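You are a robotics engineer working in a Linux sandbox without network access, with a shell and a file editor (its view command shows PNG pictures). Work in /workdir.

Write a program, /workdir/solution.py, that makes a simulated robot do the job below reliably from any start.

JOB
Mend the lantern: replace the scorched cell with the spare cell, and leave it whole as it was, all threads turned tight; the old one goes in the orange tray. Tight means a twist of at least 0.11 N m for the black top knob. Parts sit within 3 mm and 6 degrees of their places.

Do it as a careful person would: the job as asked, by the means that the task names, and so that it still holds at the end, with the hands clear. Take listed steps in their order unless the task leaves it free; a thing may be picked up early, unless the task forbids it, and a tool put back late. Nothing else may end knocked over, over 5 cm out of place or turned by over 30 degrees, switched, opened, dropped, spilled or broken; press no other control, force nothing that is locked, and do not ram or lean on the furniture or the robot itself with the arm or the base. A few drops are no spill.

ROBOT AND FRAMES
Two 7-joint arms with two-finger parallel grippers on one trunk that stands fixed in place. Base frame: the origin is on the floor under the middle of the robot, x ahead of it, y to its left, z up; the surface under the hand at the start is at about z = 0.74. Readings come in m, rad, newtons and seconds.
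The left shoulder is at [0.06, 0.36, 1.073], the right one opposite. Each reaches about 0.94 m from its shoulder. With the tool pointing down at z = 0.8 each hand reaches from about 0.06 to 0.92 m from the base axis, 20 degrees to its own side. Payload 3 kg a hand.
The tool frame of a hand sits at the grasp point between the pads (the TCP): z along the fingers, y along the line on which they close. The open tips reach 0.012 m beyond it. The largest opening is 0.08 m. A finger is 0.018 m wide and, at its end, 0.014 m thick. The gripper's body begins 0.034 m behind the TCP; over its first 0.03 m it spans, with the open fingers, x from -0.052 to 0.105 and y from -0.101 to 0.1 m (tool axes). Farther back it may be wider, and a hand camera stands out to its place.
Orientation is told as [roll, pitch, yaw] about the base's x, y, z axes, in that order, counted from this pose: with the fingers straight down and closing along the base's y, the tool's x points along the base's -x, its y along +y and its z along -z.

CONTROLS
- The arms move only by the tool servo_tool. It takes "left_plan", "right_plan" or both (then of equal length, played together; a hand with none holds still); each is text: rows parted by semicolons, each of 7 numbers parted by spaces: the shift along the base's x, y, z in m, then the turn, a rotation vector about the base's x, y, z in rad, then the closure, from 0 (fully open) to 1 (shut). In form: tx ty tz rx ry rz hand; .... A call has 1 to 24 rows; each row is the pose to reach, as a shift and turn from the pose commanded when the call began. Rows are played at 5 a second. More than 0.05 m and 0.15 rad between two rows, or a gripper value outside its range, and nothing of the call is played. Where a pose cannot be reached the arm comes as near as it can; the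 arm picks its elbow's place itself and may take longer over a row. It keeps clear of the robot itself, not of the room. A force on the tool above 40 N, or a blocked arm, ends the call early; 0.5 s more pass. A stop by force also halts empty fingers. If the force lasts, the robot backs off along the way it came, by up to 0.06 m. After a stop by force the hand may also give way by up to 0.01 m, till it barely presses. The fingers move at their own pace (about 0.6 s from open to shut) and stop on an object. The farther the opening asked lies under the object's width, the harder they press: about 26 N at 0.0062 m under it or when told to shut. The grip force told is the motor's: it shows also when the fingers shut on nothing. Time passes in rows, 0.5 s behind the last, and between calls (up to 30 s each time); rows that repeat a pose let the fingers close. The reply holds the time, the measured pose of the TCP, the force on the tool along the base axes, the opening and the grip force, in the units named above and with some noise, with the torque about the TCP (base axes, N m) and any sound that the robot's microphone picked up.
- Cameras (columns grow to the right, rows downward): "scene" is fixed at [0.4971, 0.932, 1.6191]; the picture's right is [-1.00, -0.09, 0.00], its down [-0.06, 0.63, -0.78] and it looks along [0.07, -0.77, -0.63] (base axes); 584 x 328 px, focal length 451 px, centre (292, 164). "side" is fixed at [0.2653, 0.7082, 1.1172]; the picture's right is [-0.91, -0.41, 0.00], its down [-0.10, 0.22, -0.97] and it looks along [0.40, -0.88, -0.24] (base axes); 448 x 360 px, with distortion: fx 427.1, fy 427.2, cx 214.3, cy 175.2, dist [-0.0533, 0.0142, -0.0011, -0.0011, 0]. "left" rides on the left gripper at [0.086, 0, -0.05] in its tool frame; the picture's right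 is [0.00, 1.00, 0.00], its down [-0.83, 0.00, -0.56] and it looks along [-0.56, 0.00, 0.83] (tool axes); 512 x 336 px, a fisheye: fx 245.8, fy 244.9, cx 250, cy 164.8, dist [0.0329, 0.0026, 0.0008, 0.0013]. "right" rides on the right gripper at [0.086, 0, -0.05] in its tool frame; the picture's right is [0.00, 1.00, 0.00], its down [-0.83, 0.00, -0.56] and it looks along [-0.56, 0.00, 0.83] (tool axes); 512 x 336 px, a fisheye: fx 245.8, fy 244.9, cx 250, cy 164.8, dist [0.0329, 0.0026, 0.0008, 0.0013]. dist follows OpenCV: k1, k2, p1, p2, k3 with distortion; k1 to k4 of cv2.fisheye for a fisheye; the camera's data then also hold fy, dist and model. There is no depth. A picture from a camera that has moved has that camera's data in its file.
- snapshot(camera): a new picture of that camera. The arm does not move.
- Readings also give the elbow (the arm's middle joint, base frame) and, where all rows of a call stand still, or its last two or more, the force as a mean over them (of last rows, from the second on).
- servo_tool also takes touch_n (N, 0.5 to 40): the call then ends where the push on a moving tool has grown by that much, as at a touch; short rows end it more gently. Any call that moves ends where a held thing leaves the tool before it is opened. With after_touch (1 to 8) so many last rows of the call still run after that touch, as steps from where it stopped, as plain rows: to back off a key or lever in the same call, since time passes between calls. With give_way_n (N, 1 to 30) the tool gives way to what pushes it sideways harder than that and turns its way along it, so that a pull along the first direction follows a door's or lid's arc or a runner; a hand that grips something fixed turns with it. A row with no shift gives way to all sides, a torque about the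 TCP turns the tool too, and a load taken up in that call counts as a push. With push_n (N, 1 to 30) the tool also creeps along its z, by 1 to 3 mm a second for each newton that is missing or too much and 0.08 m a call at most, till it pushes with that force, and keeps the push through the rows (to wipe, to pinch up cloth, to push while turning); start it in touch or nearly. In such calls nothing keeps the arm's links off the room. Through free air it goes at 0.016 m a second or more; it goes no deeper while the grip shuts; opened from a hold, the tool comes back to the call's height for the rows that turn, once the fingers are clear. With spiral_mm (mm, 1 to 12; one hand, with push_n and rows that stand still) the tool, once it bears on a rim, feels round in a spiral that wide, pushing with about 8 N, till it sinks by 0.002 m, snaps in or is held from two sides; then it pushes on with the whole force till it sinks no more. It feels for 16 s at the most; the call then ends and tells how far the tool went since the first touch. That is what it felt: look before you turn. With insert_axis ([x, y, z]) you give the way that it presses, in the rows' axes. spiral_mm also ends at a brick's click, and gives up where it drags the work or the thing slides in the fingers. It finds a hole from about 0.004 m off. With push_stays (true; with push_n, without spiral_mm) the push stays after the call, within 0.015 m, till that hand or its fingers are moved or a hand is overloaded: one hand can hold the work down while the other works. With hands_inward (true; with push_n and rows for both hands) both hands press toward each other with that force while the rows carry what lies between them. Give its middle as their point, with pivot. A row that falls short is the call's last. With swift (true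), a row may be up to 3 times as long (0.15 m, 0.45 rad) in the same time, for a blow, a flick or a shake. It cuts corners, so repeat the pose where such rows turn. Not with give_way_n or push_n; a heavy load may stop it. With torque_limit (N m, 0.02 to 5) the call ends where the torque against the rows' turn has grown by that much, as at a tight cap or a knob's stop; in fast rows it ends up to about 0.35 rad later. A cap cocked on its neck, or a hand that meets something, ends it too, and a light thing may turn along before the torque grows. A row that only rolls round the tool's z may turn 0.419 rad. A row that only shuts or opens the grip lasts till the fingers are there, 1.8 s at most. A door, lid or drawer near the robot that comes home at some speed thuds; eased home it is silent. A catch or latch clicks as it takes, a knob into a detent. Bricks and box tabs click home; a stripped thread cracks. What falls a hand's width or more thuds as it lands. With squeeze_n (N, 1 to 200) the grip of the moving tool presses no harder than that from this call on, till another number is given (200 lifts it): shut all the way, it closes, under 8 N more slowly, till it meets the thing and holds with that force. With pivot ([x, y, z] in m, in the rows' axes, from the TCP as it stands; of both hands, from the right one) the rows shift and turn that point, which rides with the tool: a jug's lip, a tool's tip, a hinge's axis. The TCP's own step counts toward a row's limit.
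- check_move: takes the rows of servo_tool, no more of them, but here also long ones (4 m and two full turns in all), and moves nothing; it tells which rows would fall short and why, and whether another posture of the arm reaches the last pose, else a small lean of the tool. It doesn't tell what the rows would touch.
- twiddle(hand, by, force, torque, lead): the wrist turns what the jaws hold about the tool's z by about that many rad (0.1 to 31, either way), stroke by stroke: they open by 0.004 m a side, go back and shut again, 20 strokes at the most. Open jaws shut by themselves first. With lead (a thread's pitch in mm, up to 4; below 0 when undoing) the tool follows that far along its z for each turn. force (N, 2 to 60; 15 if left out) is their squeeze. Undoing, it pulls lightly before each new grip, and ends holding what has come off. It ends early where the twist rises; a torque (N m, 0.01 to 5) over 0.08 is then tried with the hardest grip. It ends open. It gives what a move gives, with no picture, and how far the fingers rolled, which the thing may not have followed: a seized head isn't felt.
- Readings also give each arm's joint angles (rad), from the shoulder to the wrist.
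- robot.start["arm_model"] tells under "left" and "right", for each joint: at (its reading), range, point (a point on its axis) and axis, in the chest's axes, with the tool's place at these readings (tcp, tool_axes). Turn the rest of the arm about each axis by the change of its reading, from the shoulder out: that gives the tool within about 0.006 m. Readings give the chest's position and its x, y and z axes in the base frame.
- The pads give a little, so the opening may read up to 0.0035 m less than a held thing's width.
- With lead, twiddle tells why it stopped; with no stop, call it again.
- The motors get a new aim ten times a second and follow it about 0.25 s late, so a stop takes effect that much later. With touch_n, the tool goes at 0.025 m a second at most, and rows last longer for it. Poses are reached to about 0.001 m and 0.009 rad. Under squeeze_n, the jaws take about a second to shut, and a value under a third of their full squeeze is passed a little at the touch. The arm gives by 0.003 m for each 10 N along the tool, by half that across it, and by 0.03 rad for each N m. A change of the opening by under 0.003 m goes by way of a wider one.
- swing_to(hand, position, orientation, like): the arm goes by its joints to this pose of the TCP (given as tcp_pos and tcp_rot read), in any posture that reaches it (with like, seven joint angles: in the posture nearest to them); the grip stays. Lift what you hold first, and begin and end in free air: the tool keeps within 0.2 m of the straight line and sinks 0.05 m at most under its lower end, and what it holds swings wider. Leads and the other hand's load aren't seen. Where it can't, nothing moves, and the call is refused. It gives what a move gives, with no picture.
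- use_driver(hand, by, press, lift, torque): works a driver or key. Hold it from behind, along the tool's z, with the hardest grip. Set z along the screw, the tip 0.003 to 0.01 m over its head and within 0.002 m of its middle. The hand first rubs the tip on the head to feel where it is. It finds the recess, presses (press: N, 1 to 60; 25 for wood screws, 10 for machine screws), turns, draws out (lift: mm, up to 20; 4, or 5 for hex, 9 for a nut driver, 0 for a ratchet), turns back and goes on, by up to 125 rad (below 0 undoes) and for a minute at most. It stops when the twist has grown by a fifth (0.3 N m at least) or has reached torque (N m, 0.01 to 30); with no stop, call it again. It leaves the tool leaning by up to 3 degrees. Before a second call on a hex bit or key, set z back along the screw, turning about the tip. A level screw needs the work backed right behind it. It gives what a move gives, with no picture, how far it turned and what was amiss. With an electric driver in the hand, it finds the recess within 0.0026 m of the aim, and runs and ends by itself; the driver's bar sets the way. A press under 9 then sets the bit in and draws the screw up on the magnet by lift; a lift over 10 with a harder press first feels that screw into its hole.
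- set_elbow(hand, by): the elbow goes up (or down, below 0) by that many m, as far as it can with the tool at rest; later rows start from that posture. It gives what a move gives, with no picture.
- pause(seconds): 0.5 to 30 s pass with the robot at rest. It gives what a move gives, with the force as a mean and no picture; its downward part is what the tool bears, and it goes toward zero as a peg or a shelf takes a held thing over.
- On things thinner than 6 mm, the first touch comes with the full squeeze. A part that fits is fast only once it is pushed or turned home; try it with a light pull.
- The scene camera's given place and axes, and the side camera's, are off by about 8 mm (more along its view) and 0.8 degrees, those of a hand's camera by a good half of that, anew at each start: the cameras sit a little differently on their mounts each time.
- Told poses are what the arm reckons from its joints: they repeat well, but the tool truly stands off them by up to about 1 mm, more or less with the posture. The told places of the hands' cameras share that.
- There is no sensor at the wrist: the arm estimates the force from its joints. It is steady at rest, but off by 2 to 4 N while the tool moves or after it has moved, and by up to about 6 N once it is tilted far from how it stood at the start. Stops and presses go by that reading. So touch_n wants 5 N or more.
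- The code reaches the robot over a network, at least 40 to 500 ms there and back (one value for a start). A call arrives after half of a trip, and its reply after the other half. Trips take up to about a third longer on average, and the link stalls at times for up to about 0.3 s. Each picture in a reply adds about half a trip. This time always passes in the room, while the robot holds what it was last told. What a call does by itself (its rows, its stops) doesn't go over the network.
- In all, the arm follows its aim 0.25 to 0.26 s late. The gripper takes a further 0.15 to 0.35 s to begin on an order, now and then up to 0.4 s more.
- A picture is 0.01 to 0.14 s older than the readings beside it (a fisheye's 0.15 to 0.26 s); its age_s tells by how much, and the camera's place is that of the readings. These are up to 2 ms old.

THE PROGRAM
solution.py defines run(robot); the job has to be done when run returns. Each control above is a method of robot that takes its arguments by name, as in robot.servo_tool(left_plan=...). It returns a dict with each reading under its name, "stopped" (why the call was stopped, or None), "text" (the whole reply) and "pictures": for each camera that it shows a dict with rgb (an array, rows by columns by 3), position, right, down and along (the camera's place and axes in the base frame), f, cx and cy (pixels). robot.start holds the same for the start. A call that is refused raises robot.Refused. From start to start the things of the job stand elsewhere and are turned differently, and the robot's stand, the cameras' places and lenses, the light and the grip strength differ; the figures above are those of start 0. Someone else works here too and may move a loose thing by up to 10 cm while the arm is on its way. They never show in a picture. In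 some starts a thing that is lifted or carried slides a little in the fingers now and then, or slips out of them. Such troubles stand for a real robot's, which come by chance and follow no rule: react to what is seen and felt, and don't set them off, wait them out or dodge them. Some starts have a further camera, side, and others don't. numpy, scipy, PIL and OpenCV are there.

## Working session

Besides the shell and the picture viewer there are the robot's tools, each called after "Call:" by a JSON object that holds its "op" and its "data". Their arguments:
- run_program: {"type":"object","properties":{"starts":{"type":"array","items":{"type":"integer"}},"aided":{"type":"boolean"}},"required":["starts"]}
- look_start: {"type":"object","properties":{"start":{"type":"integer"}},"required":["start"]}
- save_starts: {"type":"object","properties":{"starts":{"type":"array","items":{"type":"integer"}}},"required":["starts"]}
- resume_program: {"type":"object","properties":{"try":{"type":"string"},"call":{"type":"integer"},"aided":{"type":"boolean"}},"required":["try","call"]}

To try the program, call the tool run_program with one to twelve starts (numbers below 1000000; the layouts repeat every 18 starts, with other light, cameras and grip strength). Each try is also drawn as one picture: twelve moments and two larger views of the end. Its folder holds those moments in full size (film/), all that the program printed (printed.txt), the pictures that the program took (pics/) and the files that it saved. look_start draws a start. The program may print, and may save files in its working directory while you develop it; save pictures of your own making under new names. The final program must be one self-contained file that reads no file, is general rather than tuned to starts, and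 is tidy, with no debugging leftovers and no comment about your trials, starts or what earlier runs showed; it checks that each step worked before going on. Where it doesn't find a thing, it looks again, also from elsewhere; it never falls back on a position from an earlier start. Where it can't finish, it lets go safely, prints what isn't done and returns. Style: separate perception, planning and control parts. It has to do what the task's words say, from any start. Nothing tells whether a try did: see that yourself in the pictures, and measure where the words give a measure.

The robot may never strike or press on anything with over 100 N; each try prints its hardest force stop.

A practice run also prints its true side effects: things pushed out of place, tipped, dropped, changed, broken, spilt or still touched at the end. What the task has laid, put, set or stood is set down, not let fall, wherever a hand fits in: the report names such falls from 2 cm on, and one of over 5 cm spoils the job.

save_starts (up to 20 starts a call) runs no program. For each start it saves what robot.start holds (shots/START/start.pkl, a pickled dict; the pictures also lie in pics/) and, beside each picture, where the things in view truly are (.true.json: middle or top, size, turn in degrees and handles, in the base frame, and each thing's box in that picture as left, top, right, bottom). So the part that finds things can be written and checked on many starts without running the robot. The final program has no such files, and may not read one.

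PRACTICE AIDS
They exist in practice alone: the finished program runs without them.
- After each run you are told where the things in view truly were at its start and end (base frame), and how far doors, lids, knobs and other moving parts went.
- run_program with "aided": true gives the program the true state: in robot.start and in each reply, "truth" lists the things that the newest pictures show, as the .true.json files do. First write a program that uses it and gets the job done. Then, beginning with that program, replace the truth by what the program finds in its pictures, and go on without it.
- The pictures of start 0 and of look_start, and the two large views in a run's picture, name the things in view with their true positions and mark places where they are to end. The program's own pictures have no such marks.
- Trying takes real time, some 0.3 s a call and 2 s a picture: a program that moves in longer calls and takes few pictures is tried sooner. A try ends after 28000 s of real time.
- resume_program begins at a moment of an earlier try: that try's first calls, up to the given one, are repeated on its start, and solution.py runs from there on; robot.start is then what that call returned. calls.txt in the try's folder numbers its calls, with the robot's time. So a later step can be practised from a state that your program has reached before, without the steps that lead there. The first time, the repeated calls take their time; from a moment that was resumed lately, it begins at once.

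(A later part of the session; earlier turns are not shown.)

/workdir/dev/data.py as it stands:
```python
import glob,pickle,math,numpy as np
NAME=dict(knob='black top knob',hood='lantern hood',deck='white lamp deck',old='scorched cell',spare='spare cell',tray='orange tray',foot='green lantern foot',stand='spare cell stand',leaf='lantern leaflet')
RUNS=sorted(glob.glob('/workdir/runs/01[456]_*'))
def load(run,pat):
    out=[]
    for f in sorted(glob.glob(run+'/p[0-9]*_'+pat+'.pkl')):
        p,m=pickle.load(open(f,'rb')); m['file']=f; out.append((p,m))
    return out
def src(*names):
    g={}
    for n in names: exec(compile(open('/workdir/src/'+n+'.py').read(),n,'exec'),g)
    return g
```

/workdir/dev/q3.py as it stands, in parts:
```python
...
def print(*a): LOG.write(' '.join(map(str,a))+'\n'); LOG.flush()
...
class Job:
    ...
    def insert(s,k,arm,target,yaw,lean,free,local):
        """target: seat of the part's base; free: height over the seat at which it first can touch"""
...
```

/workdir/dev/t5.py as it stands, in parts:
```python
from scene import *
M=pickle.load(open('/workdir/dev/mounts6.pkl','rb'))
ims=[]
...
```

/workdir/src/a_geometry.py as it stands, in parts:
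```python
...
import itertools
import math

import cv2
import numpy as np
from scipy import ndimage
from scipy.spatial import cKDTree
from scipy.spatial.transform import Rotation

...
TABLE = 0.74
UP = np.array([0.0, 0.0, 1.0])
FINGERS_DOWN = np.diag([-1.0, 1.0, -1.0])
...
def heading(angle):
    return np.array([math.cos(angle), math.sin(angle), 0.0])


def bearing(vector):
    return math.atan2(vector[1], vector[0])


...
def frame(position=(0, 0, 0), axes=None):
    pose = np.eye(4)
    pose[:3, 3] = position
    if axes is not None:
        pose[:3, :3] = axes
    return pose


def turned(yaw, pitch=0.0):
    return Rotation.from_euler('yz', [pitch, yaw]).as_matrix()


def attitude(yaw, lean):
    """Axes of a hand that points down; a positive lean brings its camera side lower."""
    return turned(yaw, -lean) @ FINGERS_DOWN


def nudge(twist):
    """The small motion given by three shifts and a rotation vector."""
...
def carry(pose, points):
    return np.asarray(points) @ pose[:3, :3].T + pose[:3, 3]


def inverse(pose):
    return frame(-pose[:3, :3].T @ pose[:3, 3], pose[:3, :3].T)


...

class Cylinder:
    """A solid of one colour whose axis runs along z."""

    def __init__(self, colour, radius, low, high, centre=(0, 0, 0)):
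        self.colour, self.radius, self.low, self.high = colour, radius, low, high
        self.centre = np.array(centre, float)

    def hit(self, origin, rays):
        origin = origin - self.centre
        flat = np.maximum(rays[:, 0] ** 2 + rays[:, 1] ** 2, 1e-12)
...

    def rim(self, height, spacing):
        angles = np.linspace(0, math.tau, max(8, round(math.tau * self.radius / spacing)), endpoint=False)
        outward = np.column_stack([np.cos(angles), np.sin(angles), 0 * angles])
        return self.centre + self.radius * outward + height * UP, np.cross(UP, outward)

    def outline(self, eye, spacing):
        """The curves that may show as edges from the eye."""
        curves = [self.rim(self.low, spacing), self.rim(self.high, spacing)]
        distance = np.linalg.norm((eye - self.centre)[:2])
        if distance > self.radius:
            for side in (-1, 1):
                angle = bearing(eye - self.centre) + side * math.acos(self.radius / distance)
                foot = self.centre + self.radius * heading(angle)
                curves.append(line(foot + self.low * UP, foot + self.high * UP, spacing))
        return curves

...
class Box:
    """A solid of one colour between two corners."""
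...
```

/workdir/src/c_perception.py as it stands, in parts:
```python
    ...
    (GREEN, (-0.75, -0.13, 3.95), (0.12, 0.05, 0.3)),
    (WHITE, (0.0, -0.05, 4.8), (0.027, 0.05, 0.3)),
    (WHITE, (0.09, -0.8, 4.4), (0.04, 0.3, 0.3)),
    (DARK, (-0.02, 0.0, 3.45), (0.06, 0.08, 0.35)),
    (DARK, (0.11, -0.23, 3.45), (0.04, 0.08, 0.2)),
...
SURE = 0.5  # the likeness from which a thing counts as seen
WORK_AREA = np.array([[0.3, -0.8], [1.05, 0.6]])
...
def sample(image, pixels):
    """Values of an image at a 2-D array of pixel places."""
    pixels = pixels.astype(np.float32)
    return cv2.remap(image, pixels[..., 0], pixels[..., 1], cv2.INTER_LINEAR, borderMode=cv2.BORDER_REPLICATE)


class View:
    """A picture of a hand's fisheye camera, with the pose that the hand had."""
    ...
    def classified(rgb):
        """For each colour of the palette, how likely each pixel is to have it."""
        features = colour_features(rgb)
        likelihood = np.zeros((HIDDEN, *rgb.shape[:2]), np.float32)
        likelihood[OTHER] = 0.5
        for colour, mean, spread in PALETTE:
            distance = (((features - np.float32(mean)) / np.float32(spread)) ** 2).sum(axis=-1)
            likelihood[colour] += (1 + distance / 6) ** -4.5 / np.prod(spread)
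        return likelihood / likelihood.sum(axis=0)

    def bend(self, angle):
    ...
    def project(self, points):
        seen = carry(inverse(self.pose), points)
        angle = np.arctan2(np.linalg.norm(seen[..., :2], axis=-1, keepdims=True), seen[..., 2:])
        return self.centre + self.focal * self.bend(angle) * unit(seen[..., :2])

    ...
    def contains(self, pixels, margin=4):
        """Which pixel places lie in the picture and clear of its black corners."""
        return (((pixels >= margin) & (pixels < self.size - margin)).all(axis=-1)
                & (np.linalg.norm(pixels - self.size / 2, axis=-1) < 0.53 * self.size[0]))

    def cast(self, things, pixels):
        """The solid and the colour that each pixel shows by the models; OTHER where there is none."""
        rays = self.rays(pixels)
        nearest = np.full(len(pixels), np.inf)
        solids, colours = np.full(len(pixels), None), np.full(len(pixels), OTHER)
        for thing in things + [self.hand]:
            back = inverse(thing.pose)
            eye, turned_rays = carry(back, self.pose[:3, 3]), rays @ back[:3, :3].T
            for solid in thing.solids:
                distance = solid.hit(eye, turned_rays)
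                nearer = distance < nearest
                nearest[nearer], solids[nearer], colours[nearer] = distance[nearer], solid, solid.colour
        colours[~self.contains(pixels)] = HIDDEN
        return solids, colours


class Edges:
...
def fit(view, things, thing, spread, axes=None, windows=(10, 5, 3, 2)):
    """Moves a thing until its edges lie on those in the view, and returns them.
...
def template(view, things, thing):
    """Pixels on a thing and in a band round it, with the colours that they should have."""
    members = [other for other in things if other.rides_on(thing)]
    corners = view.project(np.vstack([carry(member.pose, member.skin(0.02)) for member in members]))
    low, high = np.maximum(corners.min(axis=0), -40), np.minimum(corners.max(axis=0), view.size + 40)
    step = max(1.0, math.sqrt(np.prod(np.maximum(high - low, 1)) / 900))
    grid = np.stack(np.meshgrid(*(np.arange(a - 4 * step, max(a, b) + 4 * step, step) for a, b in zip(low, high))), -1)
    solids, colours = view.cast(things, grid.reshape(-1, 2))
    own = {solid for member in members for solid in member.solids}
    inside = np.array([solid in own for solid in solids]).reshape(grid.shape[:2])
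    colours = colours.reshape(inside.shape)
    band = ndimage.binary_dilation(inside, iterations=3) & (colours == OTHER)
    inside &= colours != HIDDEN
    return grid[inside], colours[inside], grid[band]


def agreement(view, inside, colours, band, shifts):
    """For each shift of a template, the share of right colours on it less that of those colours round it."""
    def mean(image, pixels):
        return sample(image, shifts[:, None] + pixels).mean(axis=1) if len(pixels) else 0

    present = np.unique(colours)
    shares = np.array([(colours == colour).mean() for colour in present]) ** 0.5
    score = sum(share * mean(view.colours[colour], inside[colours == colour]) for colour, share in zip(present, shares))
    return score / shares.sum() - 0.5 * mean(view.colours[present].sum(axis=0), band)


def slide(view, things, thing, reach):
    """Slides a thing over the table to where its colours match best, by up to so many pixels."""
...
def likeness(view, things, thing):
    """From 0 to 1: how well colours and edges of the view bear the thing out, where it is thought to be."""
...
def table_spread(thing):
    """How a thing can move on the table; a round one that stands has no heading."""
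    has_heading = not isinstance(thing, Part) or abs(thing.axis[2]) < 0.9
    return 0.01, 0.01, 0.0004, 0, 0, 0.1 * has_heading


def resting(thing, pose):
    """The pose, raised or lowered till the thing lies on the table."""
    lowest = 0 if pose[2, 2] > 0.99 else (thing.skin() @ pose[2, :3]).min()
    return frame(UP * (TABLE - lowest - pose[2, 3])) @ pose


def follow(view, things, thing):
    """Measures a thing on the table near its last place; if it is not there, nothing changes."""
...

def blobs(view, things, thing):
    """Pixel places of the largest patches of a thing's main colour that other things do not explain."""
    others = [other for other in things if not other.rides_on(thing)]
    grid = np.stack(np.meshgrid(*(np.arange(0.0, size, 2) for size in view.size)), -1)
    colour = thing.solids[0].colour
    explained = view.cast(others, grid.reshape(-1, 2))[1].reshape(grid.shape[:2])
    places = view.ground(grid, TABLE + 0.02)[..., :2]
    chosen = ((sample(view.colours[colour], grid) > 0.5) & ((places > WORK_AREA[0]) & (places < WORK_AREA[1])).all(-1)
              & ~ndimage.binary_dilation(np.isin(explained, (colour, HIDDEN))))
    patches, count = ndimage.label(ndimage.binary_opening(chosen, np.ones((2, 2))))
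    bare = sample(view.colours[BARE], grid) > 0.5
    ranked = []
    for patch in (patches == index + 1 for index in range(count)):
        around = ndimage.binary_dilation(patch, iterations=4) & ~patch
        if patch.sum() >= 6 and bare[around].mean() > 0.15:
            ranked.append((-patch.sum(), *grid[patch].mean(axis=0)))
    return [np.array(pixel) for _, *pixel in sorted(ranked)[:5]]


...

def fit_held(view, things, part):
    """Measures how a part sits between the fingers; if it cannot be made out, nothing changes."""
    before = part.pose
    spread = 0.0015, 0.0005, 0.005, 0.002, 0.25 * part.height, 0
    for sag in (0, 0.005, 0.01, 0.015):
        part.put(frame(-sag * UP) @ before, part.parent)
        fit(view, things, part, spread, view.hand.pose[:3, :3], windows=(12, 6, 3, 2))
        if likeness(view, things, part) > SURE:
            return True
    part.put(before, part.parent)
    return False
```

```bash
cd /workdir && for r in runs/016_start{16,17,19,20,21,25,5}; do echo == $r; grep -E "^   [AB] | A[0-9] | tight| un[0-9_]| on8| done" $r/log.txt | sed -e 's/w=0.0[0-9]* F=\[[^]]*\]//' -e 's/knob \[[^]]*\]/knob/' -e 's/inhand \[[^]]*\]//' | cut -c1-110 | grep -v " un[369]"; done | head -120
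```

```text
== runs/016_start16
t43 c14 p009 un0   knob yaw 151.0 tilt 0  foot [ 0.6726 -0.3247] yaw -61.0
t118 c47 p013 un_last   knob yaw 114.0 tilt 0  foot [ 0.6688 -0.324 ] yaw -58.0
t119 c48 p014 un_pull   knob yaw 114.0 tilt 0  foot [ 0.6688 -0.324 ] yaw -58.0
t403 c200 p073 on8   knob yaw -4.0 tilt 0  foot [ 0.668  -0.3245] yaw -60.0
   A False -0.7019959999973331 [0.07 0.04 0.  ] [ 0.5 -0.6  5.3]
t412 c203 p074 A0   knob yaw 166.0 tilt 0  foot [ 0.668  -0.3245] yaw -60.0
   A True 1.2770000000000001 [0.15 0.28 0.16] [ 2.2 -0.5  0. ]
t430 c213 p075 A1   knob yaw 90.0 tilt 0  foot [ 0.6688 -0.325 ] yaw -58.0
   B 2.4820100000766674 [-0.12  0.04  0.22] [ 0.  -0.5  3.4]
t442 c222 p077 tight0   knob yaw 84.0 tilt 0  foot [ 0.668  -0.3245] yaw -60.0
   B 2.368010000076667 [0.05 0.02 0.23] [ 0.2 -1.4  3.4]
t443 c223 p078 tight1   knob yaw 77.0 tilt 0  foot [ 0.668  -0.3245] yaw -60.0
   B 2.2450270006885162 [ 0.1  -0.06  0.14] [2.8 1.  2.7]
t445 c224 p079 tight2   knob yaw 70.0 tilt 0  foot [ 0.6688 -0.3242] yaw -63.0
   B 2.122 [ 0.12 -0.04  0.22] [-1.7 -1.5  1.8]
t446 c225 p080 tight3   knob yaw 63.0 tilt 0  foot [ 0.6687 -0.3251] yaw -68.0
t448 c227 p081 done   knob yaw 63.0 tilt 0  foot [ 0.6687 -0.3251] yaw -68.0
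== runs/016_start17
t43 c12 p009 un0   knob yaw 143.0 tilt 0  foot [ 0.7153 -0.1983] yaw -69.0
t114 c34 p013 un_last   knob yaw 105.0 tilt 0  foot [ 0.7146 -0.1998] yaw -66.0
t116 c35 p014 un_pull   knob yaw 105.0 tilt 0  foot [ 0.7146 -0.1998] yaw -66.0
t434 c198 p073 on8   knob yaw -6.0 tilt 0  foot [ 0.715  -0.2035] yaw -79.0
   A False -0.696 [0.13 0.18 0.11] [-0.8 -1.9  5.6]
t444 c203 p074 A0   knob yaw 165.0 tilt 0  foot [ 0.715  -0.2035] yaw -79.0
   A True 2.042007999989333 [0.12 0.01 0.21] [1.1 0.2 1. ]
t462 c213 p075 A1   knob yaw 133.0 tilt 0  foot [ 0.715  -0.2035] yaw -79.0
   B 2.482 [ 0.13 -0.09  0.24] [-1.2 -0.1  3.5]
t474 c222 p077 tight0   knob yaw 125.0 tilt 0  foot [ 0.715  -0.2035] yaw -79.0
   B 2.361 [0.28 0.12 0.2 ] [0.2 0.4 3.4]
t475 c223 p078 tight1   knob yaw 118.0 tilt 0  foot [ 0.715  -0.2035] yaw -79.0
   B 2.238994000001 [0.17 0.02 0.32] [-0.1 -0.1  4. ]
t477 c224 p079 tight2   knob yaw 111.0 tilt 0  foot [ 0.715  -0.2035] yaw -79.0
   B 2.126 [0.14 0.21 0.16] [-0.3  0.4  3.5]
t479 c225 p080 tight3   knob yaw 105.0 tilt 0  foot [ 0.715  -0.2035] yaw -79.0
   B 2.0019970000034997 [ 0.16 -0.04  0.23] [-1.1 -0.7  4.1]
t480 c226 p081 tight4   knob yaw 98.0 tilt 0  foot [ 0.715  -0.2035] yaw -79.0
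   B 1.8869940000010001 [0.2  0.15 0.16] [-1.  -0.1  3.8]
t482 c227 p082 tight5   knob yaw 91.0 tilt 0  foot [ 0.715  -0.2035] yaw -79.0
   B 1.7639970000035001 [0.34 0.   0.31] [-1.   0.7  5.1]
t484 c228 p083 tight6   knob yaw 84.0 tilt 0  foot [ 0.7145 -0.2026] yaw -80.0
   B 1.646 [0.06 0.07 0.21] [0.7 0.9 3.3]
t486 c229 p084 tight7   knob yaw 77.0 tilt 0  foot [ 0.7146 -0.2027] yaw -82.0
   B 1.5239999999999996 [0.11 0.07 0.47] [-0.7  0.2  3.4]
t487 c230 p085 tight8   knob yaw 71.0 tilt 0  foot [ 0.7152 -0.2028] yaw -83.0
   B 1.4020000000000001 [ 0.4  -0.16  0.28] [-0.8  0.4  4.1]
t489 c231 p086 tight9   knob yaw 64.0 tilt 0  foot [ 0.7152 -0.2028] yaw -83.0
t492 c233 p087 done   knob yaw 64.0 tilt 0  foot [ 0.7152 -0.2028] yaw -83.0
== runs/016_start19
t44 c15 p009 un0   knob yaw 136.0 tilt 0  foot [ 0.8032 -0.159 ] yaw -74.0
t116 c39 p013 un_last   knob yaw 97.0 tilt 0  foot [ 0.8057 -0.1621] yaw -68.0
t118 c40 p014 un_pull   knob yaw 97.0 tilt 1  foot [ 0.8047 -0.1621] yaw -68.0
t425 c189 p073 on8   knob yaw -12.0 tilt 0  foot [ 0.8099 -0.1614] yaw -70.0
   A False -0.6949900000283336 [-0.23 -0.02  0.2 ] [-1.1  0.5  3.3]
t435 c195 p074 A0   knob yaw 158.0 tilt 1  foot [ 0.811  -0.1617] yaw -72.0
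   A True 0.7220389990184866 [-0.05  0.01 -0.04] [-0.6 -0.5  0.2]
t456 c205 p075 A1   knob yaw 56.0 tilt 0  foot [ 0.813  -0.1625] yaw -79.0
   B 2.49 [-0.18  0.07  0.28] [0.1 0.  2.5]
t468 c212 p077 tight0   knob yaw 50.0 tilt 0  foot [ 0.8126 -0.1627] yaw -82.0
   B 2.361988000283999 [-0.24 -0.2   0.1 ] [-2.9  1.5  3.2]
t470 c213 p078 tight1   knob yaw 44.0 tilt 0  foot [ 0.8128 -0.1619] yaw -86.0
t473 c215 p079 done   knob yaw 44.0 tilt 0  foot [ 0.8128 -0.1619] yaw -86.0
== runs/016_start20
t43 c15 p009 un0   knob yaw 87.0 tilt 0  foot [ 0.7061 -0.1403] yaw -125.0
t115 c41 p013 un_last   knob yaw 43.0 tilt 0  foot [ 0.7072 -0.141 ] yaw -122.0
t116 c42 p014 un_pull   knob yaw 43.0 tilt 0  foot [ 0.7072 -0.141 ] yaw -122.0
t447 c210 p079 on8   knob yaw -62.0 tilt 0  foot [ 0.7095 -0.143 ] yaw -142.0
   A False -0.6930280003826672 [ 0.01  0.05 -0.02] [-2.1 -1.3  4.8]
t457 c215 p080 A0   knob yaw 109.0 tilt 0  foot [ 0.7095 -0.143 ] yaw -142.0
   A True 0.8549979999976669 [-0.05  0.03  0.15] [0.7 1.2 0. ]
t475 c223 p081 A1   knob yaw 9.0 tilt 0  foot [ 0.7091 -0.1427] yaw -140.0
   B 2.48 [-0.01 -0.02  0.23] [0.3 0.2 3.1]
t486 c229 p083 tight0   knob yaw 3.0 tilt 0  foot [ 0.7091 -0.1427] yaw -140.0
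   B 2.359007999989333 [-0.07  0.09  0.22] [0.5 0.5 3.8]
t487 c230 p084 tight1   knob yaw -2.0 tilt 0  foot [ 0.7088 -0.1434] yaw -141.0
   B 2.243 [0.05 0.   0.14] [-0.2 -0.1  2.5]
t489 c231 p085 tight2   knob yaw -8.0 tilt 0  foot [ 0.7095 -0.143 ] yaw -142.0
   B 2.121004000002667 [ 0.08 -0.02  0.29] [-1.  -0.6  2. ]
t490 c232 p086 tight3   knob yaw -14.0 tilt 0  foot [ 0.7097 -0.1429] yaw -145.0
   B 1.9989999999999997 [0.   0.07 0.26] [ 0.8 -0.1  3.3]
t492 c233 p087 tight4   knob yaw -20.0 tilt 0  foot [ 0.7095 -0.143 ] yaw -150.0
t495 c235 p088 done   knob yaw -20.0 tilt 0  foot [ 0.7095 -0.143 ] yaw -150.0
== runs/016_start21
t44 c12 p009 un0   knob yaw 66.0 tilt 0  foot [ 0.7044 -0.1585] yaw -146.0
t116 c34 p013 un_last   knob yaw 27.0 tilt 0  foot [ 0.702  -0.1607] yaw -137.0
t118 c35 p014 un_pull   knob yaw 27.0 tilt 1  foot [ 0.702  -0.1607] yaw -137.0
t482 c202 p079 on8   knob yaw -83.0 tilt 0  foot [ 0.7001 -0.1652] yaw -157.0
   A False -0.702 [ 0.01 -0.21  0.08] [0.5 1.3 5.6]
t492 c206 p080 A0   knob yaw 89.0 tilt 0  foot [ 0.7001 -0.1652] yaw -157.0
   A True 0.16599000002833364 [ 0.13 -0.37 -0.08] [-1.5  0.1  2.7]
t514 c216 p081 A1   knob yaw -48.0 tilt 0  foot [ 0.6983 -0.1666] yaw -172.0
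   B 2.483013999904333 [-0.16 -0.07  0.13] [-1.2  0.5  3.8]
t532 c226 p083 tight0   knob yaw -54.0 tilt 0  foot [ 0.698  -0.1674] yaw -177.0
t535 c228 p084 done   knob yaw -54.0 tilt 0  foot [ 0.698  -0.1674] yaw -177.0
== runs/016_start25
t41 c12 p009 un0   knob yaw 109.0 tilt 0  foot [ 0.7552 -0.1233] yaw -103.0
t110 c33 p013 un_last   knob yaw 69.0 tilt 0  foot [ 0.7563 -0.1269] yaw -96.0
t111 c34 p014 un_pull   knob yaw 69.0 tilt 0  foot [ 0.7563 -0.1269] yaw -96.0
t421 c200 p073 on8   knob yaw -41.0 tilt 0  foot [ 0.758  -0.1367] yaw -108.0
   A False -0.6930000000000001 [-0.33 -0.11 -0.12] [-1.9  3.2  4.1]
t430 c204 p074 A0   knob yaw 130.0 tilt 1  foot [ 0.7585 -0.1366] yaw -109.0
   A True 0.552 [-0.26 -0.12 -0.01] [-0.7  2.4  0.1]
t451 c214 p075 A1   knob yaw 15.0 tilt 0  foot [ 0.761  -0.1395] yaw -120.0
   B 2.4860100000766674 [-0.36  0.36  0.  ] [ 0.3 -2.5  3.8]
t465 c222 p077 tight0   knob yaw 8.0 tilt 0  foot [ 0.7597 -0.142 ] yaw -126.0
t468 c224 p078 done   knob yaw 8.0 tilt 0  foot [ 0.7597 -0.142 ] yaw -126.0
== runs/016_start5
t48 c15 p009 un0   knob yaw 71.0 tilt 0  foot [ 0.7038 -0.1104] yaw -141.0
t127 c44 p013 un_last   knob yaw 26.0 tilt 0  foot [ 0.7046 -0.1083] yaw -132.0
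t129 c45 p014 un_pull   knob yaw 25.0 tilt 1  foot [ 0.7046 -0.1083] yaw -132.0
t456 c207 p073 on8   knob yaw -81.0 tilt 0  foot [ 0.7044 -0.1081] yaw -139.0
   A False -0.698 [-0.01  0.1   0.05] [ 0.4 -0.4  3. ]
t467 c213 p074 A0   knob yaw 90.0 tilt 0  foot [ 0.7044 -0.1081] yaw -139.0
   A True 0.8010040000026666 [-0.16 -0.09  0.17] [ 0.9 -0.4  0.4]
t487 c223 p075 A1   knob yaw -12.0 tilt 0  foot [ 0.7054 -0.1081] yaw -139.0
   B 2.484993999986 [0.06 0.17 0.24] [ 0.5 -2.3  3. ]
t502 c232 p077 tight0   knob yaw -19.0 tilt 0  foot [ 0.7054 -0.1081] yaw -139.0
   B 2.36 [ 0.01 -0.07  0.07] [ 1.9 -0.2  2.4]
t503 c233 p078 tight1   knob yaw -26.0 tilt 0  foot [ 0.706  -0.1073] yaw -144.0
t506 c235 p079 done   knob yaw -26.0 tilt 0  foot [ 0.706  -0.1073] yaw -144.0
```

```bash
cd /workdir && cp -r src src_old && python3 - <<'E'
import re
def sub(f,a,b,n=1):
    s=open(f).read(); assert s.count(a)>=1,(f,a); s=s.replace(a,b) if n==0 else s.replace(a,b,n); open(f,'w').write(s)
A='src/a_geometry.py'
sub(A,"import math\n\nimport cv2","import math\nfrom functools import partial\nfrom typing import NamedTuple\n\nimport cv2")
sub(A,"from scipy.spatial import cKDTree\n","")
sub(A,'''def attitude(yaw, lean):
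    """Axes of a hand that points down; a positive lean brings its camera side lower."""
    return turned(yaw, -lean) @ FINGERS_DOWN


''','')
sub(A,'''class Cylinder:
''','''class Stance(NamedTuple):
    """A pose of a hand whose fingers close level; a positive lean brings its camera side lower."""
    position: np.ndarray
    yaw: float
    lean: float = 0.0

    @property
    def pose(self):
        return frame(self.position, turned(self.yaw, -self.lean) @ FINGERS_DOWN)

    def shifted(self, shift):
        return self._replace(position=self.position + shift)

    def at_height(self, height):
        return self.shifted((height - self.position[2]) * UP)

    def steps_to(self, goal, stride):
        """Evenly spaced stances that lead to the goal."""
        count = max(1, math.ceil(np.linalg.norm(goal.position - self.position) / stride),
                    math.ceil(math.hypot(goal.yaw - self.yaw, goal.lean - self.lean) / 0.12))
        return [Stance(*(a + (b - a) * (step + 1) / count for a, b in zip(self, goal))) for step in range(count)]


class Cylinder:
''')
sub(A,'''    def rim(self, height, spacing):''','''    def distance(self, points):
        points = points - self.centre
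        beside = np.hypot(points[..., 0], points[..., 1]) - self.radius
        beyond = np.maximum(self.low - points[..., 2], points[..., 2] - self.high)
        return np.hypot(np.maximum(beside, 0), np.maximum(beyond, 0))

    def rim(self, height, spacing):''')
sub(A,'''    def outline(self, eye, spacing):
        corners''','''    def distance(self, points):
        return np.linalg.norm(points - np.clip(points, self.low, self.high), axis=-1)

    def outline(self, eye, spacing):
        corners''')
E
cat > src/b_models.py <<'E'
# ======================================================================================
# Models of the things
# ======================================================================================

GREEN, WHITE, GREY, DARK, PURPLE, RED, BROWN, ORANGE, BARE, OTHER, HIDDEN = range(11)

FLOOR = 0.014  # height of the foot's inner floor, on which cells and hood stand
SLEEVE_TOP = 0.042
ROD_TOP = 0.131
SLOTS = [0.017 * heading(math.radians(angle)) + FLOOR * UP for angle in (30, 150, 270)]
THREAD_LEAD = 0.001 / math.tau  # the knob's rise for each radian
THREAD_ANGLE = 6.15 * math.tau  # from tight to off
TRAY_SIZE = np.array([0.128, 0.098, 0.027])
TRAY_FLOOR = 0.004
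CELL_LEAN = math.radians(35)  # a hand that takes a cell leans away from the rod
CAMERA = np.array([0.086, 0, -0.05])  # in the tool frame
GAZE = np.array([-0.56, 0, 0.83])


def good_cell_solids():
    return [Cylinder(PURPLE, 0.009, 0, 0.0539), Cylinder(RED, 0.009, 0.0539, 0.0644),
            Cylinder(WHITE, 0.0066, 0.0644, 0.065)]


def scorched_cell_solids():
    return [Cylinder(BROWN, 0.009, 0, 0.0538), Cylinder(DARK, 0.009, 0.0538, 0.0643)]


def unknown_cell_solids():
    return [Cylinder(HIDDEN, 0.009, 0, 0.065)]


def foot_solids():
    sleeves = [Cylinder(DARK, 0.012, 0, SLEEVE_TOP - FLOOR, slot) for slot in SLOTS]
    return [Cylinder(GREEN, 0.0399, 0.0012, 0.0136), Cylinder(GREEN, 0.0367, 0.0136, 0.0217),
            Box(GREEN, (-0.0911, -0.0103, 0.0005), (-0.036, 0.0103, 0.0241)),
            Box(RED, (-0.0621, -0.0049, 0.0241), (-0.0463, 0.0049, 0.0246)),
            Cylinder(WHITE, 0.0028, FLOOR, ROD_TOP)] + sleeves


def hood_solids():
    return [Cylinder(GREEN, 0.0319, 0, 0.0725), Cylinder(GREEN, 0.028, 0.0725, 0.0757),
            Cylinder(WHITE, 0.0259, 0.0757, 0.1064), Cylinder(GREEN, 0.0263, 0.1064, 0.1097)]


def deck_solids():
    return [Cylinder(GREEN, 0.027, 0, 0.0043), Cylinder(WHITE, 0.0109, 0.0043, 0.0343)]


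def knob_solids():
    return [Cylinder(DARK, 0.0086, 0, 0.010), Cylinder(DARK, 0.015, 0.010, 0.0197)]


def tray_solids():
    x, y, height = TRAY_SIZE * (0.5, 0.5, 1)
    walls = [Box(ORANGE, (side * inner[0], side * inner[1], 0), (side * x, side * y, height))
             for side in (-1, 1) for inner in ((x - 0.003, -y), (-x, y - 0.003))]
    return walls + [Box(ORANGE, (-x, -y, 0), (x, y, TRAY_FLOOR))]


def gripper_solids(width):
    """The fingers and the body of a gripper, in the tool frame."""
    solids = [Box(HIDDEN, (-0.032, -0.105, -0.1), (0.032, 0.105, -0.035))]
    for side in (-1, 1):
        for inner, outer, back, front in ((0, 0.0145, -0.010, 0.011), (0.006, 0.021, -0.021, -0.006),
                                          (0.011, 0.028, -0.036, -0.018)):
            solids.append(Box(HIDDEN, (-0.01, side * (width / 2 + inner), back),
                              (0.01, side * (width / 2 + outer), front)))
    return solids


def wrist_solids():
    """The camera with its bracket, and what lies behind the gripper, in the tool frame."""
    return [Box(HIDDEN, (-0.052, -0.06, -0.11), (0.07, 0.06, -0.044)),
            Box(HIDDEN, (0.032, -0.03, -0.09), (0.07, 0.03, -0.034)),
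            Box(HIDDEN, (0.07, -0.03, -0.09), (0.105, 0.03, -0.055)), Cylinder(HIDDEN, 0.058, -0.26, -0.1)]


class Thing:
    """A rigid thing with its origin in the middle of its underside; it may ride on another one."""

    def __init__(self, name, solids, rests=((0, 0),)):
        self.name, self.solids = name, solids
        self.rests = rests  # the (yaw, tilt) pairs in which it is looked for on the table
        self.parent = self.local = None

    def put(self, pose, parent=None):
        self.attach(parent, pose if parent is None else inverse(parent.pose) @ pose)

    def attach(self, parent, local):
        self.parent, self.local = parent, local

    def forget(self):
        self.attach(None, None)

    def rides_on(self, other):
        return self is other or (self.parent is not None and self.parent.rides_on(other))

    def distance(self, points):
        points = carry(inverse(self.pose), points)
        return np.min([solid.distance(points) for solid in self.solids], axis=0)

    @cached_property
    def skin(self):
        """Points all over it, in its own frame."""
        return np.vstack([solid.skin(0.01) for solid in self.solids])

    @cached_property
    def height(self):
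        return self.skin[:, 2].max()

    @property
    def known(self):
        return self.local is not None and (self.parent is None or self.parent.known)

    @property
    def pose(self):
        return self.local if self.parent is None else self.parent.pose @ self.local

    @property
    def position(self):
        return self.pose[:3, 3]

    @property
    def axis(self):
        return self.pose[:3, 2]

    @property
    def yaw(self):
        return bearing(self.pose[:3, 0])

    @property
    def middle(self):
        return self.position + self.axis * self.height / 2

    @property
    def upright(self):
        return self.axis[2] > 0.9

    @property
    def upside_down(self):
        return self.axis[2] < -0.9


class Part(Thing):
    """A round piece of the lantern."""

    def __init__(self, name, solids, seat, entry, grip_height, lean=0.0, fallen_tilt=math.pi / 2):
        lying = [(yaw, fallen_tilt) for yaw in np.arange(12) * math.tau / 12]
        super().__init__(name, solids, [(0, 0), (0, math.pi)] + lying)
        self.seat = seat  # its place in the frame of the foot
        self.entry = entry  # the height over its seat at which it meets the lantern
        self.grip_height, self.lean = grip_height, lean  # how a hand takes it when it stands
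        self.fallen_tilt = fallen_tilt
        self.righting_tilt = math.atan(solids[0].radius / self.height)  # let go with less tilt, it stands

    @property
    def grip_level(self):
        """Where the fingers take it now, along its axis."""
        return 0.004 if self.upside_down else self.grip_height

    @property
    def grip_point(self):
        return self.position + self.grip_level * self.axis

    @property
    def grip_width(self):
        return 2 * max(solid.radius for solid in self.solids
                       if solid.low - 0.01 < self.grip_level < solid.high + 0.01)
E
python3 - <<'E'
def sub(f,a,b,n=1):
    s=open(f).read(); assert s.count(a)>=1,(f,a); s=s.replace(a,b) if n==0 else s.replace(a,b,n); open(f,'w').write(s)
sub('/workdir/src/a_geometry.py',"from functools import partial","from functools import cached_property, partial")
C='/workdir/src/c_perception.py'
sub(C,"    (WHITE, (0.0, -0.05, 4.8), (0.027, 0.05, 0.3)),\n","    (WHITE, (0.0, -0.05, 4.85), (0.027, 0.05, 0.3)),\n")
sub(C,"    (DARK, (-0.02, 0.0, 3.45)","    (GREY, (0.0, -0.03, 4.2), (0.03, 0.05, 0.2)),\n    (DARK, (-0.02, 0.0, 3.45)")
sub(C,"        return likelihood / likelihood.sum(axis=0)\n","        likelihood /= likelihood.sum(axis=0)\n        likelihood[[WHITE, DARK]] += likelihood[GREY]  # white in the shade, or black with a sheen\n        return likelihood\n")
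sub(C,"        for thing in things + [self.hand]:","        for thing in [thing for thing in things if thing.known] + [self.hand]:")
sub(C,"member.skin(0.02)","member.skin")
sub(C,"thing.skin() @","thing.skin @")
sub(C,"view.colours[present].sum(axis=0), band)","np.minimum(view.colours[present].sum(axis=0), 1), band)")
sub(C,"    has_heading = not isinstance(thing, Part) or abs(thing.axis[2]) < 0.9\n","    has_heading = not (isinstance(thing, Part) and (thing.upright or thing.upside_down))\n")
s=open(C).read()
i=s.index('def blobs('); j=s.index('def fit_held(')
s=s[:i]+'''def visibility(view, things, thing):
    """The share of a thing that is neither hidden nor out of the picture."""
    members = [other for other in things if other.rides_on(thing)]
    pixels = view.project(np.vstack([carry(member.pose, member.skin[::7]) for member in members]))
    own = {solid for member in members for solid in member.solids}
    solids, colours = view.cast(things, pixels)
    return np.mean([solid in own or colour == OTHER for solid, colour in zip(solids, colours)] & view.contains(pixels))


def blobs(view, things, thing, allowed):
    """Pixel places of the largest patches of a thing's main colour that other things do not explain."""
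    others = [other for other in things if not other.rides_on(thing)]
    grid = np.stack(np.meshgrid(*(np.arange(0.0, size, 2) for size in view.size)), -1)
    colour = thing.solids[0].colour
    explained = view.cast(others, grid.reshape(-1, 2))[1].reshape(grid.shape[:2])
    chosen = ((sample(view.colours[colour], grid) > 0.5) & allowed(view.ground(grid, TABLE + 0.02))
              & ~ndimage.binary_dilation(np.isin(explained, (colour, HIDDEN))))
    patches, count = ndimage.label(ndimage.binary_opening(chosen, np.ones((2, 2))))
    ground = (sample(view.colours[BARE], grid) > 0.5) | (explained == ORANGE)
    ranked = []
    for patch in (patches == index + 1 for index in range(count)):
        around = ndimage.binary_dilation(patch, iterations=4) & ~patch
        if patch.sum() >= 6 and ground[around].mean() > 0.15:
            ranked.append((-patch.sum(), *grid[patch].mean(axis=0)))
    return [np.array(pixel) for _, *pixel in sorted(ranked)[:5]]


def find(view, things, thing, allowed):
    """Searches a view for a thing that rests on the table; if it is not there, nothing changes.

    The last argument tells for an array of points whether the thing may be there.
    """
    before = thing.parent, thing.local
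    thing.put(frame())
    best = SURE, None
    for pixel in blobs(view, things, thing, allowed):
        guesses = []
        for rest in thing.rests:
            axes = turned(*rest)
            middle = view.ground(pixel, TABLE + 0.015)
            thing.put(resting(thing, frame(middle - axes[:, 2] * thing.height / 2, axes)))
            slide(view, things, thing, 10 / np.linalg.norm(middle - view.pose[:3, 3]))
            odds = 1 if thing.upright else 0.85
            guesses.append((odds * slide(view, things, thing, 6), odds, thing.pose))
        for rough, odds, pose in sorted(guesses, key=lambda guess: -guess[0])[:3]:
            if rough > 0.25:
                thing.put(pose)
                fit(view, things, thing, table_spread(thing))
                if allowed(thing.middle):
                    best = max(best, (odds * likeness(view, things, thing), thing.pose), key=lambda found: found[0])
    thing.attach(*(before if best[1] is None else (None, best[1])))
    return best[1] is not None


'''+s[j:]+'''

class TableMap:
    """Where the table is bare, and how high the things may be that stand on the rest of it."""
    STEP = 0.01
    CLUTTER_HEIGHT = 0.03
    LEAFLET_SLOPE = 1.7

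    def __init__(self, views, things):
        xs, ys = (np.arange(low, high, self.STEP) for low, high in WORK_AREA.T)
        places = np.stack(np.meshgrid(xs, ys, [TABLE], indexing='ij'), -1)[:, :, 0]
        seen, bare, white = np.zeros((3, len(xs), len(ys)), bool)
        for view in views:
            pixels = view.project(places)
            shown = view.cast(things, pixels.reshape(-1, 2))[1].reshape(seen.shape) == OTHER
            seen |= shown
            bare |= shown & (sample(view.colours[BARE], pixels) > 0.5)
            white |= shown & (sample(view.colours[WHITE], pixels) > 0.5)
        for thing in things:
            if thing.known:
                bare |= thing.distance(places) < 0.012
        patches = ndimage.label(ndimage.binary_opening(bare, np.ones((4, 4))))[0]
        largest = patches == 1 + np.argmax(np.bincount(patches.ravel())[1:])
        corners = cv2.convexHull(np.argwhere(largest)[:, ::-1].astype(np.int32))
        self.table = cv2.fillConvexPoly(np.zeros(seen.shape, np.uint8), corners, 1).astype(bool)
        paper = ndimage.binary_opening(white & ~bare & self.table, np.ones((2, 2)))
        leaflet = np.maximum.accumulate(paper, axis=0) & ~bare
        clutter = ndimage.binary_opening(seen & ~bare & ndimage.binary_erosion(self.table, iterations=2), np.ones((2, 2)))
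        heights = np.maximum(self.CLUTTER_HEIGHT * clutter, self.LEAFLET_SLOPE * self.STEP * leaflet.cumsum(axis=0) * leaflet)
        self.points = (places + np.minimum(heights, 0.3)[..., None] * UP)[heights > 0]
        self.table &= ~leaflet
        self.room = self.STEP * ndimage.distance_transform_edt(np.pad(self.table & seen & (heights == 0), 1))[1:-1, 1:-1]

    def read(self, layer, points):
        cells = np.round((points[..., :2] - WORK_AREA[0]) / self.STEP).astype(int)
        inside = ((cells >= 0) & (cells < layer.shape)).all(axis=-1)
        cells = cells * inside[..., None]
        return layer[cells[..., 0], cells[..., 1]] * inside

    def covers(self, points):
        return self.read(self.table, points)

    def room_at(self, points):
        """The distance to the table's edge, or to the nearest thing that has no model."""
        return self.read(self.room, points)


class Scene:
    """What is known of the things on the table."""

    def __init__(self):
        self.foot = Thing('lantern', foot_solids(), [(yaw, 0) for yaw in np.arange(18) * math.tau / 18])
        self.tray = Thing('tray', tray_solids(), [(yaw, 0) for yaw in np.arange(8) * math.pi / 8])
        self.knob = Part('knob', knob_solids(), 0.124 * UP, ROD_TOP - 0.124, 0.0155)
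        self.hood = Part('hood', hood_solids(), FLOOR * UP, ROD_TOP - FLOOR, 0.095)
        self.deck = Part('lamp deck', deck_solids(), 0.079 * UP, ROD_TOP - 0.079, 0.024, fallen_tilt=2.06)
        self.old = Part('scorched cell', scorched_cell_solids(), None, SLEEVE_TOP - FLOOR, 0.051, CELL_LEAN)
        self.spare = Part('spare cell', good_cell_solids(), None, SLEEVE_TOP - FLOOR, 0.051, CELL_LEAN)
        self.parts = [self.knob, self.hood, self.deck, self.old, self.spare]
        self.cells = self.cells_in(SLOTS, unknown_cell_solids)
        self.map = None
        for part in (self.knob, self.hood, self.deck):
            self.seat(part)

    @property
    def things(self):
        return [self.foot, self.tray] + self.parts + self.cells

    @property
    def loose(self):
        """The things whose place on the table is known."""
        return [thing for thing in self.things if thing.known and thing.parent is None]

    def cells_in(self, slots, solids):
        cells = [Thing('cell', solids()) for _ in slots]
        for cell, slot in zip(cells, slots):
            cell.attach(self.foot, frame(slot))
        return cells

    def seat(self, part, rise=0.0):
        part.attach(self.foot, frame(part.seat + rise * UP))

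    def seated(self, part):
        return part.parent is self.foot

    def in_tray(self, part):
        return (np.abs(carry(inverse(self.tray.pose), part.middle)) < TRAY_SIZE * (0.5, 0.5, 2))[:2].all()

    def possible(self, points):
        """At which of these points a thing may be found."""
        if self.map:
            return self.map.covers(points)
        return ((points[..., :2] > WORK_AREA[0]) & (points[..., :2] < WORK_AREA[1])).all(axis=-1)

    def refresh(self, view):
        """Measures the loose things that the view shows well, also where they have been moved."""
        for thing in self.loose:
            was = thing.middle
            if np.linalg.norm(was - view.pose[:3, 3]) < 0.4 and visibility(view, self.things, thing) > 0.6:
                if not follow(view, self.things, thing):
                    find(view, self.things, thing,
                         lambda points: self.possible(points) & (np.linalg.norm(points - was, axis=-1) < 0.15))

    def confirm(self, view, thing):
        """Measures a thing, and tells whether it is about where it was thought to be."""
        if thing.parent is None:
            return thing.known and follow(view, self.things, thing)
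        return follow(view, self.things, thing.parent) and likeness(view, self.things, thing) > SURE

    def spot(self, view, thing):
        """Looks for a thing where it was, in its seat, and all over the table."""
        if self.confirm(view, thing):
            return True
        if thing in self.parts and thing.seat is not None and self.foot.known:
            before = thing.parent, thing.local
            for rise in (0, THREAD_LEAD * THREAD_ANGLE)[:1 + (thing is self.knob)]:
                self.seat(thing, rise)
                if not (thing is self.spare and self.seated(self.old)) and self.confirm(view, thing):
                    return True
            thing.attach(*before)
        return find(view, self.things, thing, self.possible)

    def identify(self, view):
        """Tells whether the view shows two good cells and a scorched one, and notes which is which."""
        cells = self.cells_in(SLOTS, good_cell_solids)
        things = [self.foot] + cells
        scores = []
        for cell in cells:
            inside, colours, _ = template(view, things, cell)
            if len(inside) < 12:
                return False
            scores.append(agreement(view, inside, colours, inside[:0], np.zeros((1, 2)))[0])
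        worst, second, _ = np.argsort(scores)
        if scores[worst] > 0.2 or scores[second] < 0.4:
            return False
        self.old.seat = self.spare.seat = SLOTS[worst]
        self.seat(self.old)
        self.cells = cells[:worst] + cells[worst + 1:]
        return True
'''
open(C,'w').write(s)
E
cat > dev/scene.py <<'E'
import sys; sys.path.insert(0,'/workdir/dev')
from data import *
import cv2,os
G=src(*[n for n in('a_geometry','b_models','c_perception','d_planning') if os.path.exists('/workdir/src/%s.py'%n)]); globals().update({k:v for k,v in G.items() if not k.startswith('__')})
def mkview(p,m,mount=np.zeros(6)):
    h=Thing('hand',gripper_solids(m['width'])); h.put(frame(m['pos'],m['axes']))
    return View(p,h,mount)
H=dict(knob=.02,hood=.11,deck=.034,old=.065,spare=.065)
def truth_scene(m,identified=True):
    A=m['all']; S=Scene()
    f=A[NAME['foot']]; y=math.radians(f['yaw']); p=np.array(f['centre'])+.026*heading(y); p[2]=TABLE
    S.foot.put(frame(p,turned(y)))
    if identified:
        S.cells=S.cells_in(SLOTS[:2],good_cell_solids); S.old.seat=S.spare.seat=SLOTS[2]; S.seat(S.old)
    for k in H:
        a=A.get(NAME[k]); t=getattr(S,k)
        if a is None or (k=='old' and not identified): continue
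        if a.get('tilt',0)>4: t.forget(); continue
        p=np.array(a['centre'])-H[k]/2*UP
        if t.seat is not None and np.linalg.norm(p-carry(S.foot.pose,t.seat))<.0025: S.seat(t)
        else:
            if abs(p[2]-TABLE)<.0015: p[2]=TABLE
            t.put(frame(p))
    a=A.get(NAME['tray'])
    if a: S.tray.put(frame([*a['centre'][:2],TABLE],turned(math.radians(a['yaw']))))
    return S
COL=np.array([[0,140,0],[255,255,255],[128,128,128],[40,40,40],[160,0,255],[255,0,0],[120,70,60],[255,128,0],[160,150,120],[0,200,255],[0,0,160]],np.uint8)
def overlay(v,things,scale=2):
    g=np.stack(np.meshgrid((np.arange(512*scale)+.5)/scale-.5,(np.arange(336*scale)+.5)/scale-.5),-1).reshape(-1,2)
    L=v.cast(things,g)[1].reshape(336*scale,512*scale)
    im=cv2.resize((255*np.clip(v.rgb/255,0,1)**.7).astype(np.uint8),None,fx=scale,fy=scale,interpolation=cv2.INTER_CUBIC)
    e=(L!=np.roll(L,1,0))|(L!=np.roll(L,1,1)); im[e]=[255,255,0]
    return im
def save(name,ims,cols):
    h,w=ims[0].shape[:2]; M=np.zeros((-(-len(ims)//cols)*h,cols*w,3),np.uint8)
    for k,i in enumerate(ims): M[k//cols*h:k//cols*h+h,k%cols*w:k%cols*w+w]=i
    cv2.imwrite('/workdir/v/'+name,M[...,::-1])
M6=pickle.load(open('/workdir/dev/mounts6.pkl','rb'))
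def get_map(r):
    S=truth_scene(load(r,'calib4')[0][1],False)
    return TableMap([mkview(p,m,M6[r]) for p,m in load(r,'survey*')+load(r,'calib*')],S.things),S
E
cat > dev/t6.py <<'E'
from scene import *
import time
ims=[];seen=set()
for r in RUNS:
    s=int(r.split('start')[1])%18
    if s in seen or r not in M6: continue
    seen.add(s); t0=time.time()
    T,S=get_map(r)
    im=np.zeros((*T.table.shape,3),np.uint8); im[T.table]=(90,90,90); im[T.room>0.05]=(150,150,130)
    c=np.round((T.points[:,:2]-WORK_AREA[0])/.01).astype(int); h=T.points[:,2]-TABLE
    im[c[:,0],c[:,1]]=np.c_[255+0*h,np.clip(h*850,0,255),0*h]
    for t in S.things:
        if t.known:
            c=np.round((carry(t.pose,t.skin)[:,:2]-WORK_AREA[0])/.01).astype(int); im[c[:,0],c[:,1]]=(0,200,255)
    A=load(r,'calib4')[0][1]['all']; c=np.round((np.array(A[NAME['stand']]['centre'][:2])-WORK_AREA[0])/.01).astype(int); im[c[0],c[1]]=(0,255,0)
    im=cv2.resize(im[::-1,::-1],None,fx=3,fy=3,interpolation=cv2.INTER_NEAREST); cv2.putText(im,str(s),(3,15),0,.5,(255,255,255)); ims.append(im)
print(time.time()-t0)
save('maps.png',ims,4)
E
cd dev && OMP_NUM_THREADS=1 python3 t6.py
```

```text
0.7122297286987305
```

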